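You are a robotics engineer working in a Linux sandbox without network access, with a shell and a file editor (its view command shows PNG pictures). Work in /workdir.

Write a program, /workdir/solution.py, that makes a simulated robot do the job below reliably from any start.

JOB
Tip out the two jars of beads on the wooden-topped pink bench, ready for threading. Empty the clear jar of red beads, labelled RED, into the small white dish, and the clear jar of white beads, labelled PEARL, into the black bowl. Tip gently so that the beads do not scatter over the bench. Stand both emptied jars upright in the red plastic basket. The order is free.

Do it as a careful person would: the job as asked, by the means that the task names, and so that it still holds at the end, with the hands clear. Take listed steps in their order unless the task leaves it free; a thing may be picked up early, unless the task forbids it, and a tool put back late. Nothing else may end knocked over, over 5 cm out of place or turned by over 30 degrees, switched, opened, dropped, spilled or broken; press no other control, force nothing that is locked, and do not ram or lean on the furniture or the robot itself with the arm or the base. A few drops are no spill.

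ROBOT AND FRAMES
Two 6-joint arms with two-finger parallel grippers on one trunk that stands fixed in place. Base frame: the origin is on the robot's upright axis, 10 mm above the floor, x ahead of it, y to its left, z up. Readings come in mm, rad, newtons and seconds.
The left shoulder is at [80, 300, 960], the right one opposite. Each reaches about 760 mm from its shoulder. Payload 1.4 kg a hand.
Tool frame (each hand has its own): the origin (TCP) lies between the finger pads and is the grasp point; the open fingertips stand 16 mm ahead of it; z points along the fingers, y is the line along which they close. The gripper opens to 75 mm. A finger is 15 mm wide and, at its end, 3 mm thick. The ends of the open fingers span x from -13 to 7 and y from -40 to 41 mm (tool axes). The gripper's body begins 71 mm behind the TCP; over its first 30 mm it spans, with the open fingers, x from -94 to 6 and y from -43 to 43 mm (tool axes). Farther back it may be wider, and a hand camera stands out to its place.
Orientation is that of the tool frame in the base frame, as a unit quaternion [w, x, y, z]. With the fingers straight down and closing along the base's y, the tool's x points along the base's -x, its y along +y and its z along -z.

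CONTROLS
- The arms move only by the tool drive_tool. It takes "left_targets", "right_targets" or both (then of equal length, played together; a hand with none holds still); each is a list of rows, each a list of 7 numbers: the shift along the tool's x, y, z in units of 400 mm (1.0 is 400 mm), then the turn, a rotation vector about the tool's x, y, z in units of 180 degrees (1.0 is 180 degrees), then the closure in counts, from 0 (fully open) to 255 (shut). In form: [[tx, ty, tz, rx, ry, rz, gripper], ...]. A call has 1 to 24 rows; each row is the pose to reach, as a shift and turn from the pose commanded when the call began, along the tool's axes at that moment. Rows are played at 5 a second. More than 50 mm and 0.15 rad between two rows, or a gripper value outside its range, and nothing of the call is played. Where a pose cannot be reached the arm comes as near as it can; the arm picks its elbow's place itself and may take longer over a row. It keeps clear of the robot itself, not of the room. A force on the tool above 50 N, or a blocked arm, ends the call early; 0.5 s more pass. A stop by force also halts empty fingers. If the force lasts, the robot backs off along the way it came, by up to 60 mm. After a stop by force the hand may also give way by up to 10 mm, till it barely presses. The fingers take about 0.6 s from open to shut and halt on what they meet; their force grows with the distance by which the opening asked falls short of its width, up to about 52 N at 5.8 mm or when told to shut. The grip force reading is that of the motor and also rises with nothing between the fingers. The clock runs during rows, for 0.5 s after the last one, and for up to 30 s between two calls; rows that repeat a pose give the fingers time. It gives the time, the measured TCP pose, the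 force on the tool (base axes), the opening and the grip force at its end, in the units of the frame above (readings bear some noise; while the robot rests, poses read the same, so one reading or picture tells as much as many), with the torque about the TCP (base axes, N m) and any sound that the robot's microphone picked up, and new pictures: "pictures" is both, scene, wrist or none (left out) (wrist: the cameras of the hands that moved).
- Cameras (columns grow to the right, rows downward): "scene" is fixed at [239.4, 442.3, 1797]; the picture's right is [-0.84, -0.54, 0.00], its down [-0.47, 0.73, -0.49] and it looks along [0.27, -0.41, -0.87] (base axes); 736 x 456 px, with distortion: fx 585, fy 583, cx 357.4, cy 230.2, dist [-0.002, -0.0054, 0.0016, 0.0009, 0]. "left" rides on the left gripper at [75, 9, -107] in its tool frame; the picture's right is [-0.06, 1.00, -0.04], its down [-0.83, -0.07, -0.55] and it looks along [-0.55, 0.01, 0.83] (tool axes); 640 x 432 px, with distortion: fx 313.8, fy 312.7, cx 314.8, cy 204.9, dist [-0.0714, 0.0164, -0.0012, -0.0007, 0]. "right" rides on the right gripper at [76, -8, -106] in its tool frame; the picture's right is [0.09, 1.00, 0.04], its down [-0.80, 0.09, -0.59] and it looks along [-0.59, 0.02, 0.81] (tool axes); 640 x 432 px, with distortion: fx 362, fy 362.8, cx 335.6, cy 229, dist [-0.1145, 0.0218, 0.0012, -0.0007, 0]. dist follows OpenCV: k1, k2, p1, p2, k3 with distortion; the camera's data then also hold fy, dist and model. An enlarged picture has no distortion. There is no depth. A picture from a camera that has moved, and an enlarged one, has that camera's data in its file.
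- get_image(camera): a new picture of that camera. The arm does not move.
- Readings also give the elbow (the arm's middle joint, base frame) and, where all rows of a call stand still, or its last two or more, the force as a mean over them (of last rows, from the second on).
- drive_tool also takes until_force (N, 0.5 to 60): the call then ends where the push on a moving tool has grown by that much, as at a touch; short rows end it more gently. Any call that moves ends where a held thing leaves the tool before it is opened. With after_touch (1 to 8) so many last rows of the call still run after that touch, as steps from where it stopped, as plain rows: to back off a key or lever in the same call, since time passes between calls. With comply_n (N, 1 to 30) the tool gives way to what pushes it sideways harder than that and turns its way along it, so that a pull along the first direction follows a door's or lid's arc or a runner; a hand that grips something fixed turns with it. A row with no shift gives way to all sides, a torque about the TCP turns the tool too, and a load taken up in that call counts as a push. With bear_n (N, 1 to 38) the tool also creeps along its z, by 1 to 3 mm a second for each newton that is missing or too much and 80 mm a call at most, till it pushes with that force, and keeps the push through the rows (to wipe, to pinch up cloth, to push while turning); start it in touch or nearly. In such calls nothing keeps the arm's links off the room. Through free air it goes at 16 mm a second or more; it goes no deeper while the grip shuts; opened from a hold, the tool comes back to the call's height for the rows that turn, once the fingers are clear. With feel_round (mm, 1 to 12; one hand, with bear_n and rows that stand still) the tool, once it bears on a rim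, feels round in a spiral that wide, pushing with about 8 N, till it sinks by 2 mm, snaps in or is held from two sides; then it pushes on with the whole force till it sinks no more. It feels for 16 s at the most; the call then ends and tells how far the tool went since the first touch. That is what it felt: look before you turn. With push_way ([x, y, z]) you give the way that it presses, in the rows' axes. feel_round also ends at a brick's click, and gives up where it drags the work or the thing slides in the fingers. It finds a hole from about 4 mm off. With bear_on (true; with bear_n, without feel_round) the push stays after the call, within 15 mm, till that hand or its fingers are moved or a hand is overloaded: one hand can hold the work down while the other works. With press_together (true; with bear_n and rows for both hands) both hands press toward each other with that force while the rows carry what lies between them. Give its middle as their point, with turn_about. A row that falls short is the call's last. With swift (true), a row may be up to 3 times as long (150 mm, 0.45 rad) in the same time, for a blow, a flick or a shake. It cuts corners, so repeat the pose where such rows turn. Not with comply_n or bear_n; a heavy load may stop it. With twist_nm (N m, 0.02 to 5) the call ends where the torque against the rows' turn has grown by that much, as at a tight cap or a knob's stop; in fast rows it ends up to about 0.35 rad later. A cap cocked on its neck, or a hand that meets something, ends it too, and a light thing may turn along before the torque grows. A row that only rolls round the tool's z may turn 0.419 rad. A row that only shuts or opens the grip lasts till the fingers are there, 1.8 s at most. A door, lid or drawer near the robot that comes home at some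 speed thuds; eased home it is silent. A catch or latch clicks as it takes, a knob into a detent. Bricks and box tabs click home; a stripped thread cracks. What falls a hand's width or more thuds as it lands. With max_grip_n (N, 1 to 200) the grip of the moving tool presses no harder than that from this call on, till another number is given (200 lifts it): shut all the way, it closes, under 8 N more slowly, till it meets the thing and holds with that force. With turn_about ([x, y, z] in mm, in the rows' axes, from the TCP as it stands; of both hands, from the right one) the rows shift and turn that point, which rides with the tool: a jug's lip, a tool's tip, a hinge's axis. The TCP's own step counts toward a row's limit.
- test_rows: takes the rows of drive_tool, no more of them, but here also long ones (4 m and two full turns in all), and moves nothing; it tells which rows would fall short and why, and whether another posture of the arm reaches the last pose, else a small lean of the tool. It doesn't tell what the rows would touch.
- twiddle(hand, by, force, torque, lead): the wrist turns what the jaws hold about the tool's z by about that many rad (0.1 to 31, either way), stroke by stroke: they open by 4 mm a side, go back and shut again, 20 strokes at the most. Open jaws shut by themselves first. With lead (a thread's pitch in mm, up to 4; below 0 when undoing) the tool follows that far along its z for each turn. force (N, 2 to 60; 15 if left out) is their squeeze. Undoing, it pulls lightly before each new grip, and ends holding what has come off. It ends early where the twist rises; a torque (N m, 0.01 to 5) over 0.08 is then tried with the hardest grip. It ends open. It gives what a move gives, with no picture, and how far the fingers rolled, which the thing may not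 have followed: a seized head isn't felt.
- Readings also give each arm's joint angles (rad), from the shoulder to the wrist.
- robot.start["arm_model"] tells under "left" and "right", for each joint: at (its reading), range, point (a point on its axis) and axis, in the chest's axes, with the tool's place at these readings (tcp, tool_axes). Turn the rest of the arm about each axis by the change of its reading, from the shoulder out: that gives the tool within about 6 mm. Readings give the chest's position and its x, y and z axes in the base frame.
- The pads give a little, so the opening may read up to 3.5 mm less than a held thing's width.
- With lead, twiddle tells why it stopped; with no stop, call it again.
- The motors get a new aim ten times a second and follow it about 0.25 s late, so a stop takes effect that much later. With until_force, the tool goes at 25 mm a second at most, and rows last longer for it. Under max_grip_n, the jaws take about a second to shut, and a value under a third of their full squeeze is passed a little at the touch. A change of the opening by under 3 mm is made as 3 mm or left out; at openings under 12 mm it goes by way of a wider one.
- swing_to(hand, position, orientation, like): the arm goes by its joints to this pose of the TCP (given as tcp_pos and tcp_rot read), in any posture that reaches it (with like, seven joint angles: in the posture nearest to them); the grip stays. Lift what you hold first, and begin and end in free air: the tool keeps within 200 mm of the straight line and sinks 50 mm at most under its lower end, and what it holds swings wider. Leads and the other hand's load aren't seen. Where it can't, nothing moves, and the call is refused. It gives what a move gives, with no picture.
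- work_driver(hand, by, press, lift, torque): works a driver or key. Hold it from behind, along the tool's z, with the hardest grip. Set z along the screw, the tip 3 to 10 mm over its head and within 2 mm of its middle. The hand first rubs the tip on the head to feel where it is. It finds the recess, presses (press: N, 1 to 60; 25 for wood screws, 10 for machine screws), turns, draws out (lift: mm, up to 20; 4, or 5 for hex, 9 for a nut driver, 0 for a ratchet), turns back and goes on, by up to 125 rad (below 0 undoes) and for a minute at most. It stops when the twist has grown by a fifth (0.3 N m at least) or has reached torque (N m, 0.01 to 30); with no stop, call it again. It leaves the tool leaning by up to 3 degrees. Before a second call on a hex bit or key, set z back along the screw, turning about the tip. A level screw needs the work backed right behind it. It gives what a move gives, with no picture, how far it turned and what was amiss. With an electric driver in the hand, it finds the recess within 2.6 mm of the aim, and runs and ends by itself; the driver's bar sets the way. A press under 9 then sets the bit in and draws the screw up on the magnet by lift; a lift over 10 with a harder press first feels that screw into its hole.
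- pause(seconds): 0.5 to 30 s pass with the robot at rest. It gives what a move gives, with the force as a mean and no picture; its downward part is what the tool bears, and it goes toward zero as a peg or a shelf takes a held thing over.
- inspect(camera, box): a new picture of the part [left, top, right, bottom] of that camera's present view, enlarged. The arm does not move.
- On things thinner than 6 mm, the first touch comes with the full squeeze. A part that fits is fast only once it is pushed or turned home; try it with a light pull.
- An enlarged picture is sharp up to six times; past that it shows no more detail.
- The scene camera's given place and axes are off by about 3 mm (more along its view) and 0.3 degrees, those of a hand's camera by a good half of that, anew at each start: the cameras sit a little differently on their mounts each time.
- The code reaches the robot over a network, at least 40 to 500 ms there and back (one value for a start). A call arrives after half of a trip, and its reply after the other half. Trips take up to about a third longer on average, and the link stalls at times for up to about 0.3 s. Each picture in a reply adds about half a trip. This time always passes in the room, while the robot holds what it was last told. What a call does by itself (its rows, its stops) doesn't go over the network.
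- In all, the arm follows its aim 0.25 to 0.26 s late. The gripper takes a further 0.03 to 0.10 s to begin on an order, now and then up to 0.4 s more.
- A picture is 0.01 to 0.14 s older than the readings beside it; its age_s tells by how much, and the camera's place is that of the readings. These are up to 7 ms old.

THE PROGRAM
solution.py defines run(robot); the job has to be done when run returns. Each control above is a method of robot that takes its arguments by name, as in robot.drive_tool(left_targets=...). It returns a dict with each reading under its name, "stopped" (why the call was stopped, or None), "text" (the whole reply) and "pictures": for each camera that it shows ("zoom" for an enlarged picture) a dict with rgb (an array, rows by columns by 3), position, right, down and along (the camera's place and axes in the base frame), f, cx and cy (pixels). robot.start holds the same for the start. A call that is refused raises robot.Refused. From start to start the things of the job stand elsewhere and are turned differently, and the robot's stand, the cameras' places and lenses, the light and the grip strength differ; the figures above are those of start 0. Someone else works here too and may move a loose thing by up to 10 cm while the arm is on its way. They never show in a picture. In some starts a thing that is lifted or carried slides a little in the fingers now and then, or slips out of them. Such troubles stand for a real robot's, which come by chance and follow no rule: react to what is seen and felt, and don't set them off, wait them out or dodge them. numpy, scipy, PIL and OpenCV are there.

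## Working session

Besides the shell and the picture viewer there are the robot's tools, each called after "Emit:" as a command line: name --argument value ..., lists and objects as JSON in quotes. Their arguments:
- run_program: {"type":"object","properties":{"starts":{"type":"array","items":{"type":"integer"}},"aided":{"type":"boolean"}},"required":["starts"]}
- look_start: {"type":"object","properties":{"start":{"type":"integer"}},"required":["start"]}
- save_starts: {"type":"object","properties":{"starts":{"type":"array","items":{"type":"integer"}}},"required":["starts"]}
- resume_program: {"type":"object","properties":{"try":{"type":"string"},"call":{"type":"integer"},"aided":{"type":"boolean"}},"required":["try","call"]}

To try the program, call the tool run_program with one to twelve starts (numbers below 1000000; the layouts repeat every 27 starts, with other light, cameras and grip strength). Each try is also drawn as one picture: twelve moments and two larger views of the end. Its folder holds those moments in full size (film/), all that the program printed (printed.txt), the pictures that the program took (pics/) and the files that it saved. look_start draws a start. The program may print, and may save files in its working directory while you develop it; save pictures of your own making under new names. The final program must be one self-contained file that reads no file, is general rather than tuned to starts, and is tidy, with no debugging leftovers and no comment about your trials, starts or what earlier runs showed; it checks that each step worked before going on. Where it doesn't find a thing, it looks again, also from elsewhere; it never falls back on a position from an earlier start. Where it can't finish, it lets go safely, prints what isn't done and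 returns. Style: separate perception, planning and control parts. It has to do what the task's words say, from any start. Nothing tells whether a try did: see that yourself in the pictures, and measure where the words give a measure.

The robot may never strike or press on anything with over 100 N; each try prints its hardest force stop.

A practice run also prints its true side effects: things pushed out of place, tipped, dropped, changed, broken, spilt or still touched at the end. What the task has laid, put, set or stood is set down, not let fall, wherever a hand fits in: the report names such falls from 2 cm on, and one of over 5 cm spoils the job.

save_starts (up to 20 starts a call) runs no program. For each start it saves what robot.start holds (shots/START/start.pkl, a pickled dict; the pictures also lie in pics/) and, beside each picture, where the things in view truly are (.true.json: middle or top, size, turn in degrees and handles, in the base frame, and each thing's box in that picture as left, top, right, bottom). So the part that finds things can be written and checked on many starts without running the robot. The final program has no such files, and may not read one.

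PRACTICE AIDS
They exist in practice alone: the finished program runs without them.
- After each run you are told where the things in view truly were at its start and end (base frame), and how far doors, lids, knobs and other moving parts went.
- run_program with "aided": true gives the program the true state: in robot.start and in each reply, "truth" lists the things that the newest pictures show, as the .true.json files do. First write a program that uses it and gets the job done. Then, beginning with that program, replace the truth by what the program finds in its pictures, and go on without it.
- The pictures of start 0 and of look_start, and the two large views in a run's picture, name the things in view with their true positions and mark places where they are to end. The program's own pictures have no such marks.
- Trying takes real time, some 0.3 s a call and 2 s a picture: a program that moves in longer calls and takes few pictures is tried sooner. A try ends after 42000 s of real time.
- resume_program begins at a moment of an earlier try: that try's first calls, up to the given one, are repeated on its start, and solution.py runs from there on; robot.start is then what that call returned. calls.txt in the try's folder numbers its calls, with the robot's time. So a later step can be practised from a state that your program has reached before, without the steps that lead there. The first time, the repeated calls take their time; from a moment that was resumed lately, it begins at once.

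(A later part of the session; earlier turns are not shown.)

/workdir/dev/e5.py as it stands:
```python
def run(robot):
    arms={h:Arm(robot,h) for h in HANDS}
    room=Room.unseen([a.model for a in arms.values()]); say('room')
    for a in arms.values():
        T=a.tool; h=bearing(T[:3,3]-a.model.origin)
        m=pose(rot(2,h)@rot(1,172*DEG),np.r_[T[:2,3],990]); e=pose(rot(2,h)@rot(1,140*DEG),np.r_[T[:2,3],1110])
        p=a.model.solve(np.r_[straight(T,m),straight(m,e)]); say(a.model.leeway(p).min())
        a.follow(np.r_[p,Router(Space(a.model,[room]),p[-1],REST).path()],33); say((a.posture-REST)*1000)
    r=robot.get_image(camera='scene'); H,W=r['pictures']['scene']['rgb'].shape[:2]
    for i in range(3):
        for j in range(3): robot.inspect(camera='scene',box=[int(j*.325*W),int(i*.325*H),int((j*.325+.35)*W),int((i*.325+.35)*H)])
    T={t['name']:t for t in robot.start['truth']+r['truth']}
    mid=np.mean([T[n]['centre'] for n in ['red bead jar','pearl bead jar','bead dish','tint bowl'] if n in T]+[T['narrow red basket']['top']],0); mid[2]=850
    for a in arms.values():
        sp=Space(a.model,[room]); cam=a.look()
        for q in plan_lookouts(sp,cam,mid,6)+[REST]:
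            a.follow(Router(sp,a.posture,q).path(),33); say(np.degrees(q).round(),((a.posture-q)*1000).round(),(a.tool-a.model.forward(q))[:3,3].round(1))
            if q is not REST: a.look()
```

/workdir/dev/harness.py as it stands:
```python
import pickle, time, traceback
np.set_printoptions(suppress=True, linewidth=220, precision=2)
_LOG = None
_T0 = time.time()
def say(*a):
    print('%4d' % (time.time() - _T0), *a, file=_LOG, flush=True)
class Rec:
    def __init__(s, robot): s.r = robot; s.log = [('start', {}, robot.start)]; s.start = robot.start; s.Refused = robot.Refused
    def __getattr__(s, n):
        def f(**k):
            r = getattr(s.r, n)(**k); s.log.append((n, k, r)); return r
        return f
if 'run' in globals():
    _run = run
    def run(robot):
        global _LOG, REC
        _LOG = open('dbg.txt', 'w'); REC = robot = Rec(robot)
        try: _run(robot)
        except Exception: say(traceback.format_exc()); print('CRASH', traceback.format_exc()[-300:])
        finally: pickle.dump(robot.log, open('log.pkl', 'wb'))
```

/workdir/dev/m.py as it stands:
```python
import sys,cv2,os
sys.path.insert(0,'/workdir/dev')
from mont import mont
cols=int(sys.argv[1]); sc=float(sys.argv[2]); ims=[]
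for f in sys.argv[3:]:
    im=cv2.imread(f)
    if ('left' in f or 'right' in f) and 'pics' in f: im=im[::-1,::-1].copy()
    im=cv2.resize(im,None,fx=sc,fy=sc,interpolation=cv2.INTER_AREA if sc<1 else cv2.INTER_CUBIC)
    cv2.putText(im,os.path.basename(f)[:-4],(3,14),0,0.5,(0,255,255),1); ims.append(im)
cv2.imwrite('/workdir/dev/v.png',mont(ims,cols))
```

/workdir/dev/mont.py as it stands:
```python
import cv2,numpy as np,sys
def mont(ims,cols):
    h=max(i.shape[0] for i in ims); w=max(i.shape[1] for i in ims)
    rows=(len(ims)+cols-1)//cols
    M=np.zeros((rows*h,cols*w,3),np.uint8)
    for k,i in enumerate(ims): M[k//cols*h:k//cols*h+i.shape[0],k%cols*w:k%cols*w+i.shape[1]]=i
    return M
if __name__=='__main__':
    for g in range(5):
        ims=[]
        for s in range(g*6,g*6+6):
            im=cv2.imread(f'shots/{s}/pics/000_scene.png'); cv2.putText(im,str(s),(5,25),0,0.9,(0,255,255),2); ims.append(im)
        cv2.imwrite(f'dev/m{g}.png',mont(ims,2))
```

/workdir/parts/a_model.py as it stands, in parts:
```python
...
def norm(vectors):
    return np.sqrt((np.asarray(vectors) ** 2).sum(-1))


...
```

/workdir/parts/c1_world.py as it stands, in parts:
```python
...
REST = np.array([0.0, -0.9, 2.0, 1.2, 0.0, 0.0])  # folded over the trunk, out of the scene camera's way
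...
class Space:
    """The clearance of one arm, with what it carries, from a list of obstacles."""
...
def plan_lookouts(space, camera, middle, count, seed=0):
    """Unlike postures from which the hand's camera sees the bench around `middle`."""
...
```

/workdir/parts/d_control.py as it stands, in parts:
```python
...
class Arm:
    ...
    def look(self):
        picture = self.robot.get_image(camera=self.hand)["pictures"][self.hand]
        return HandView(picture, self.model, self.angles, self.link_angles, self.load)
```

Emit:
run_program --starts '[0,5]' --aided true

```text
start 0: the program ran to its end; ended at 74 s after 44 calls; force stops 0; side effects: none; picture: runs/007_start0/film.png
truly, at the start (base frame, mm): red bead jar middle [653.0, 28.0, 890.0], turned 134.0 degrees; bead dish middle [394.0, 139.0, 860.0], turned 30.0 degrees; narrow red basket top [458.0, -219.0, 844.0], turned 171.0 degrees; pearl bead jar middle [814.0, 195.0, 890.0], turned 171.0 degrees; tint bowl middle [504.0, 25.0, 868.0], turned 13.0 degrees; plastic basket middle [458.0, -219.0, 870.0], turned 171.0 degrees; lace roll middle [427.0, -470.0, 855.0], turned 131.0 degrees; bead spoon middle [618.0, 209.0, 847.0], turned -176.0 degrees; empty spool middle [375.0, -547.0, 870.0], turned 161.0 degrees; spool winder switch middle [615.0, -250.0, 892.0], slid to -0.0 (shut 0.0, open 2.0); empty spool middle [403.0, -618.0, 870.0], turned 178.0 degrees; lace bench second upper drawer middle [481.0, -398.0, 574.0], slid to 0.0 (shut 0.0, open 340.0); lace meter zero key middle [544.0, -585.0, 902.0], slid to -0.0 (shut 0.0, open 2.0); thread spool winder middle [662.0, -196.0, 942.0], turned -92.0 degrees; spool winder spindle middle [690.0, -247.0, 901.0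], turned to -0.0 degrees (shut 0.0, open 360.0); card core middle [391.0, -688.0, 868.0], turned 178.0 degrees
truly, at the end (base frame, mm): red bead jar middle [653.0, 28.0, 890.0], turned 134.0 degrees; bead dish middle [394.0, 139.0, 860.0], turned 30.0 degrees; narrow red basket top [458.0, -219.0, 844.0], turned 171.0 degrees; pearl bead jar middle [814.0, 195.0, 890.0], turned 171.0 degrees; tint bowl middle [504.0, 25.0, 868.0], turned 13.0 degrees; plastic basket middle [458.0, -219.0, 870.0], turned 171.0 degrees; lace roll middle [427.0, -470.0, 855.0], turned 131.0 degrees; empty spool middle [375.0, -547.0, 870.0], turned 161.0 degrees; empty spool middle [403.0, -618.0, 870.0], turned 178.0 degrees
truly, parts that move: spool winder switch slides from 0 (shut) to 2 (open) mm: -0 at the start, -0 to -0 on the way, -0 at the end; lace bench second upper drawer slides from 0 (shut) to 340 (open) mm: 0 at the start, 0 to 0 on the way, 0 at the end; lace meter zero key slides from 0 (shut) to 2 (open) mm: -0 at the start, -0 to -0 on the way, -0 at the end; spool winder spindle turns from 0 (shut) to 360 (open) degrees: -0 at the start, -0 to -0 on the way, -0 at the end

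start 5: the program ran to its end; ended at 96 s after 49 calls; force stops 0; side effects: none; picture: runs/007_start5/film.png
truly, at the start (base frame, mm): red bead jar middle [263.0, -865.0, 892.0], turned 72.0 degrees; bead dish middle [447.0, -515.0, 862.0], turned 103.0 degrees; narrow red basket top [21.0, -605.0, 846.0], turned -88.0 degrees; pearl bead jar middle [366.0, -929.0, 892.0], turned 147.0 degrees; tint bowl middle [331.0, -704.0, 870.0], turned 112.0 degrees; talc tin middle [262.0, -535.0, 903.0], turned -99.0 degrees; bead spoon middle [449.0, -737.0, 849.0], turned 118.0 degrees
truly, at the end (base frame, mm): red bead jar middle [263.0, -865.0, 892.0], turned 72.0 degrees; bead dish middle [447.0, -515.0, 862.0], turned 103.0 degrees; narrow red basket top [21.0, -605.0, 846.0], turned -88.0 degrees; pearl bead jar middle [366.0, -929.0, 892.0], turned 147.0 degrees; tint bowl middle [331.0, -704.0, 870.0], turned 112.0 degrees; talc tin middle [262.0, -535.0, 903.0], turned -99.0 degrees; plastic basket middle [21.0, -605.0, 872.0], turned -88.0 degrees
truly, parts that move: white sequins drawer slides from 0 (shut) to 115 (open) mm: 0 at the start, 0 to 0 on the way, 0 at the end; orange sequins drawer slides from 0 (shut) to 115 (open) mm: 0 at the start, 0 to 0 on the way, 0 at the end; purple sequins drawer slides from 0 (shut) to 115 (open) mm: 0 at the start, 0 to 0 on the way, 0 at the end; black sequins drawer slides from 0 (shut) to 115 (open) mm: 0 at the start, 0 to 0 on the way, 0 at the end; rose sequins drawer slides from 0 (shut) to 115 (open) mm: 0 at the start, 0 to 0 on the way, 0 at the end; blue sequins drawer slides from 0 (shut) to 115 (open) mm: -0 at the start, -0 to -0 on the way, -0 at the end; spool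 winder switch slides from 0 (shut) to 2 (open) mm: -0 at the start, -0 to -0 on the way, -0 at the end; gold sequins drawer slides from 0 (shut) to 115 (open) mm: 0 at the start, 0 to 0 on the way, 0 at the end
```

```bash
cd /workdir && cat runs/007_start0/dbg.txt | grep -v route; cat runs/007_start5/dbg.txt | grep -v route; ls runs/007_start0/pics/*.png; python3 dev/m.py 4 0.6 $(ls runs/007_start0/pics/*left.png runs/007_start0/pics/*right.png | grep -v /000) $(ls runs/007_start5/pics/*left.png runs/007_start5/pics/*right.png| grep -v /000)
```

```text
   1 room
   1 0.26688213126259197
   7 [ 4.38 -3.17  1.01  5.19 -5.18 -2.  ]
   7 0.30884105625023994
  12 [ -6.38  -3.15   6.03  -8.76 -18.69  -9.  ]
  26 [ -29.  -27.  102.   57.   11. -100.] [-4. -1.  2. -0.  0. -1.] [-1.  -0.9 -0.6]
  29 [ 28. -31.  98.  72.  54. -95.] [ 2.  3. -6. 10.  0. 28.] [-1.  -0.3 -0.3]
  37 [-61. -19.  96.  78. -29. -44.] [ -7.   4.  -5.   6.  -2. -12.] [-1.2 -1.2  0.2]
  42 [22. 11. 67. 75. 38. 72.] [ 2.  5. 12. -9. -2.  1.] [ 1.1  1.4 -4.7]
  51 [-69.  25.  63.  71. -52.  83.] [-0. -8.  8. -9.  9.  1.] [-0.7  0.   0.1]
  55 [-55. -32.  85.  78. -36.  89.] [-6.  0.  1.  9. -8. -0.] [-0.7  0.8 -0.7]
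  63 [  0. -52. 115.  69.   0.   0.] [-3. -0. -1.  0. -2. -2.] [-0.  -0.1  0.3]
  72 [  85.   -2.  111.   59.   62. -102.] [-4. -4.  8. -1.  2.  2.] [ 1.  -2.3 -0.8]
  77 [  46.   -5.   59.   77.   21. -101.] [ 6. -3. 13. -7.  6.  5.] [-0.3  1.1 -1.8]
  81 [ 67. -51. 125.  64.  57. -73.] [ 4. -1. -4.  2.  2.  4.] [-0.4 -0.1  1.1]
  86 [  1. -44. 112.  76. -25. -48.] [-2. -0. -0.  6.  4.  1.] [-1.1 -1.  -0.6]
  91 [57.  5. 71. 68. 21. 54.] [-0.  9. -7.  4. -3. -4.] [ 0.4  1.2 -1.3]
  98 [-18. -12.  94.  77. -57.  84.] [ 5. -3.  2.  2. -1.  0.] [-1.4  1.9  0.1]
 105 [  0. -52. 115.  69.   0.   0.] [-8. -2. -1.  0. -4. -7.] [-0.3 -0.9  0.6]
   1 room
   1 0.2702998185498564
   7 [-28.38  -9.18   8.02  -1.77 -12.14 -19.  ]
   7 0.27254151225802636
  11 [ 2.38 -5.16  6.02 -6.76 -3.78 -2.  ]
  26 [-58.  23.  49.  64.  46. -81.] [ 6. 10. -5. -1. -3. 12.] [ 4.4 -1.4 -3.3]
  31 [-63.  14. 106.  -0.  56. -18.] [ 1.  0.  3. -5. -3. -8.] [ 0.6 -0.1 -0.5]
  36 [-62. -32.  96.  62.   3.  -1.] [-12.   3.  -3.   3.  -9.  -2.] [-1.3 -0.7 -0.1]
  41 [-21.  -4.  80.  38.  42.  69.] [ 4. -1.  4.  3.  3.  2.] [ 0.1  1.4 -1.7]
  45 [-69.  10.  71.  37. -20.  97.] [ 1. -3. -3.  4.  6.  1.] [-0.6  0.4  1.3]
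  79 [-134.  -41.   60.   80.  -59.  100.] [-30. -12.  23. -12. -44.   3.] [ 2.9 -0.1 -0.8]
  90 [  0. -52. 115.  69.   0.   0.] [-17.  -7.   4.   2. -21. -16.] [-1.5  0.3 -0.7]
  97 [-44.   8.  79.  62.  30. -98.] [-3.  0. -0.  6. -3.  2.] [-1.3  0.3 -0.9]
 100 [-81.  -7.  78.  68.  -6. -97.] [-5.  8. -7. -1. -0.  9.] [-1.4 -2.  -0.1]
 106 [ -9. -36. 130.  77.  58. -93.] [-1. -1. -1. -4. -2. -7.] [ 0.7 -0.1  0.1]
 116 [-75. -46. 112.  79. -21.  -8.] [-5. -2. -4. -7. -6.  4.] [ 0.9 -1.4  2.3]
 124 [-113.  -12.   94.   77.  -57.   84.] [ -3.  -2.   4.   2.   2. -11.] [-0.6  0.9 -1.4]
 128 [-56.   5.  66.  80.  -4.  95.] [8. 3. 4. 7. 6. 7.] [ 0.9  2.  -3.2]
 136 [  0. -52. 115.  69.   0.   0.] [11. -5. -3.  3. 12.  0.] [-1.2 -0.3  1.2]
runs/007_start0/pics/000_left.png
runs/007_start0/pics/000_right.png
runs/007_start0/pics/000_scene.png
runs/007_start0/pics/004_scene.png
runs/007_start0/pics/005_zoom.png
runs/007_start0/pics/006_zoom.png
runs/007_start0/pics/007_zoom.png
runs/007_start0/pics/008_zoom.png
runs/007_start0/pics/009_zoom.png
runs/007_start0/pics/010_zoom.png
runs/007_start0/pics/011_zoom.png
runs/007_start0/pics/012_zoom.png
runs/007_start0/pics/013_zoom.png
runs/007_start0/pics/014_left.png
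runs/007_start0/pics/017_left.png
runs/007_start0/pics/019_left.png
runs/007_start0/pics/023_left.png
runs/007_start0/pics/026_left.png
runs/007_start0/pics/030_left.png
runs/007_start0/pics/032_left.png
runs/007_start0/pics/036_right.png
runs/007_start0/pics/040_right.png
runs/007_start0/pics/043_right.png
runs/007_start0/pics/045_right.png
runs/007_start0/pics/048_right.png
runs/007_start0/pics/050_right.png
runs/007_start0/pics/053_right.png
```

View /workdir/dev/v.png

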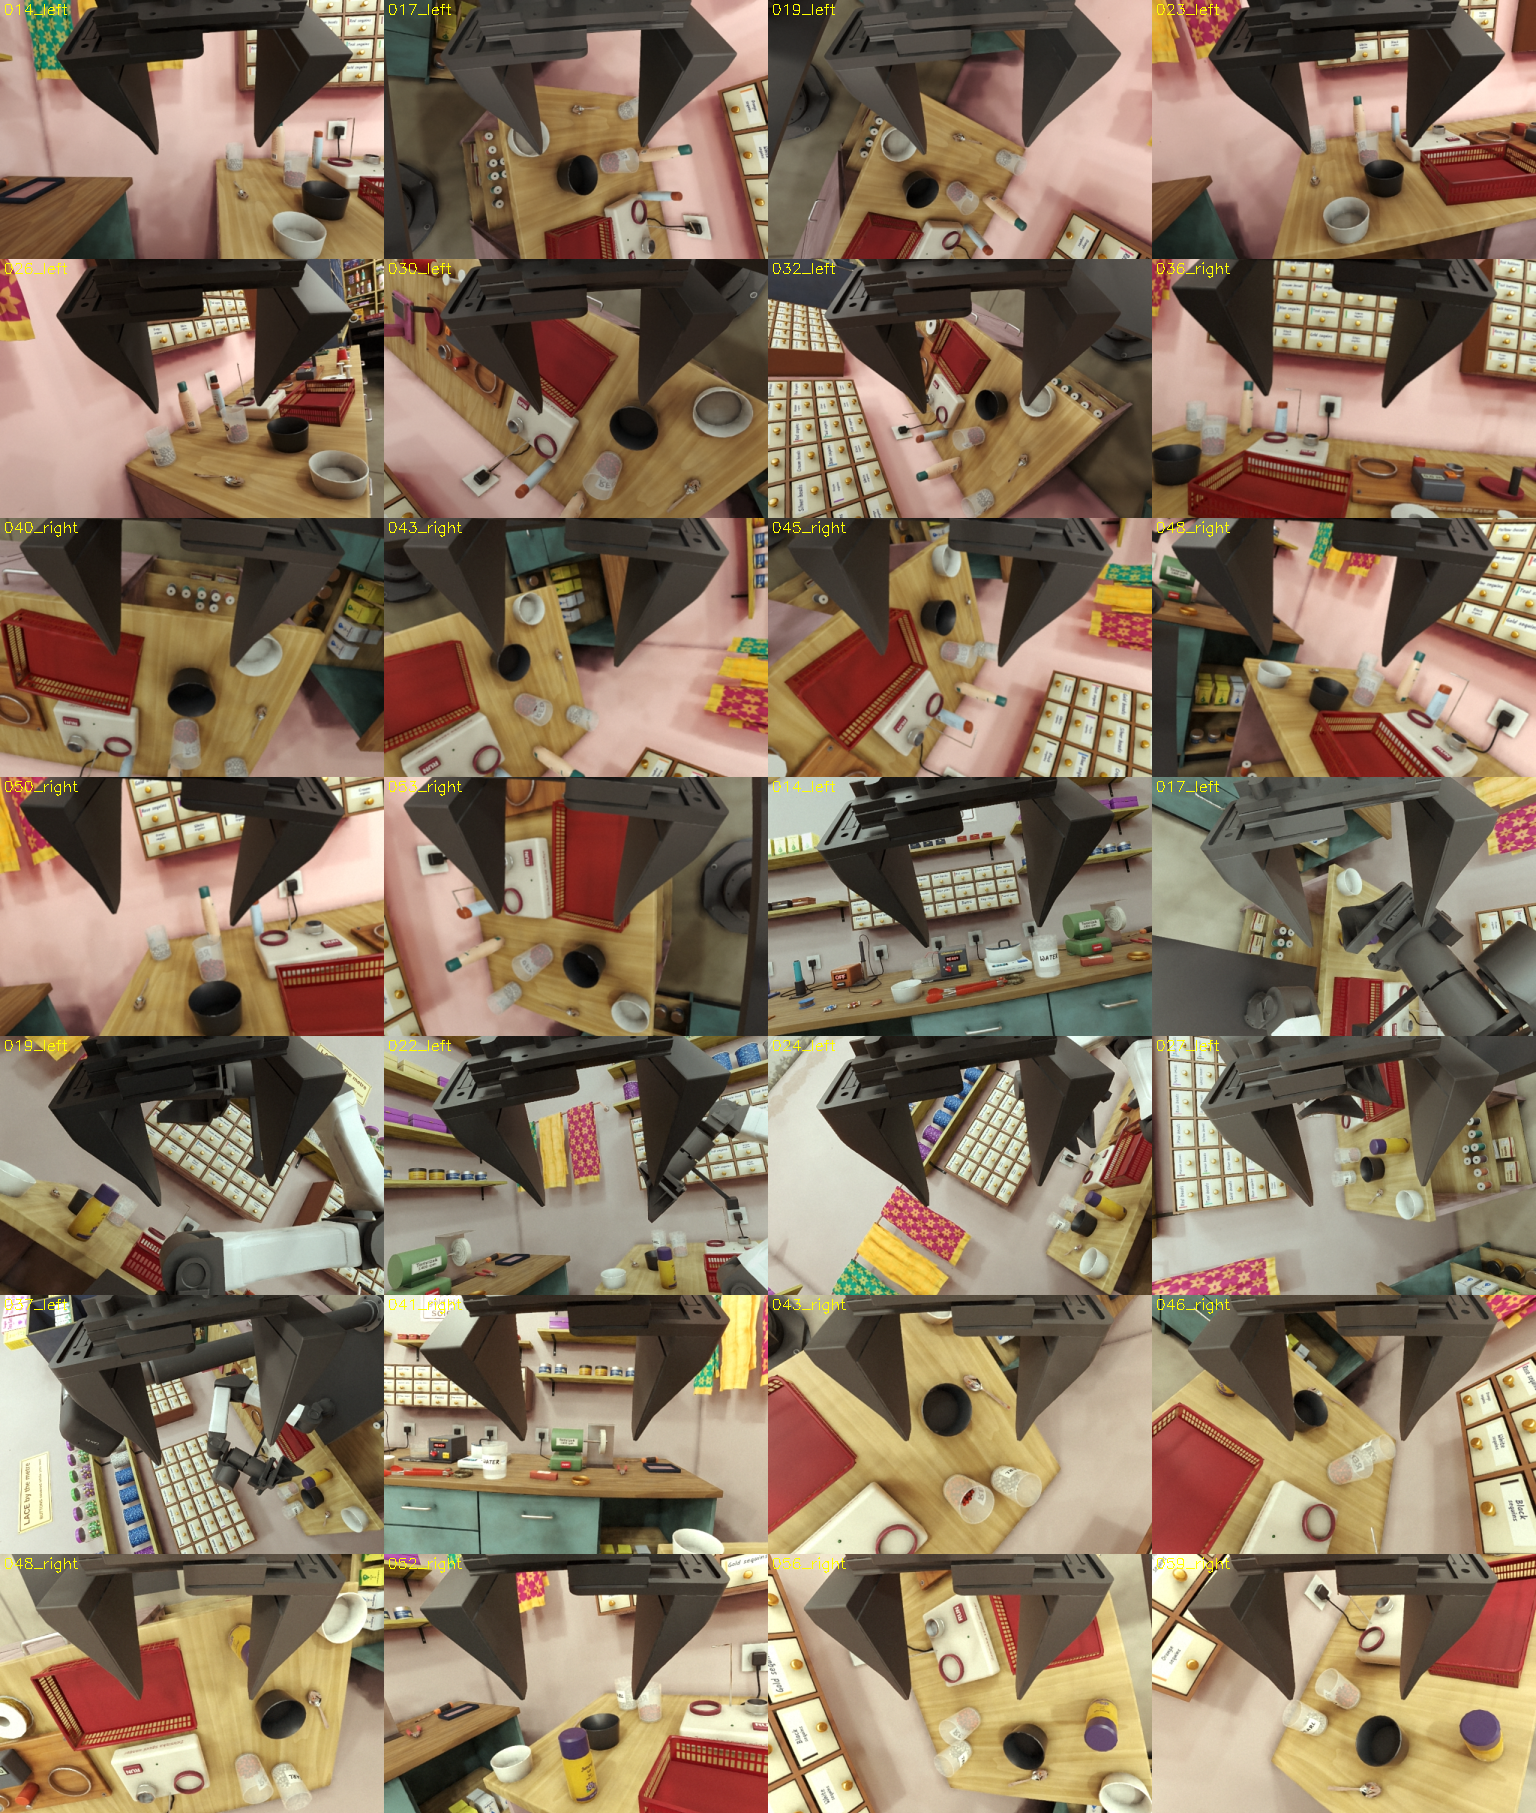

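```bash
cd /workdir && python3 - <<'E'
s=open('dev/e5.py').read()
s=s.replace("""    for a in arms.values():
        sp=Space(a.model,[room]); cam=a.look()
        for q in plan_lookouts(sp,cam,mid,6)+[REST]:""","""    use=[a for a in arms.values() if norm((mid-a.model.origin)[:2])<800]
    for a in use:
        sp=Space(a.model,[room]); cam=a.look()
        for q in plan_lookouts(sp,cam,mid,7 if len(use)>1 else 10)+[REST]:""")
open('dev/e5.py','w').write(s)
E
cat parts/a_model.py parts/b_perception.py parts/c1_world.py parts/d_control.py dev/e5.py dev/harness.py > solution.py && python3 dev/fake.py runs/004_start0/log.pkl | tail -3; df -h /workdir | tail -1; du -sh runs/007_start0
```

```text
   2 route 40.0 [32. 28.] 5
   2 [  0. -52. 115.  69.   0.   0.] [ 0. -1.  2. -7.  6. -2.] [ 1.2 -1.   0.7]
 87.4
/dev/vda        252G  2.0G   80G   3% /
40M	runs/007_start0
```

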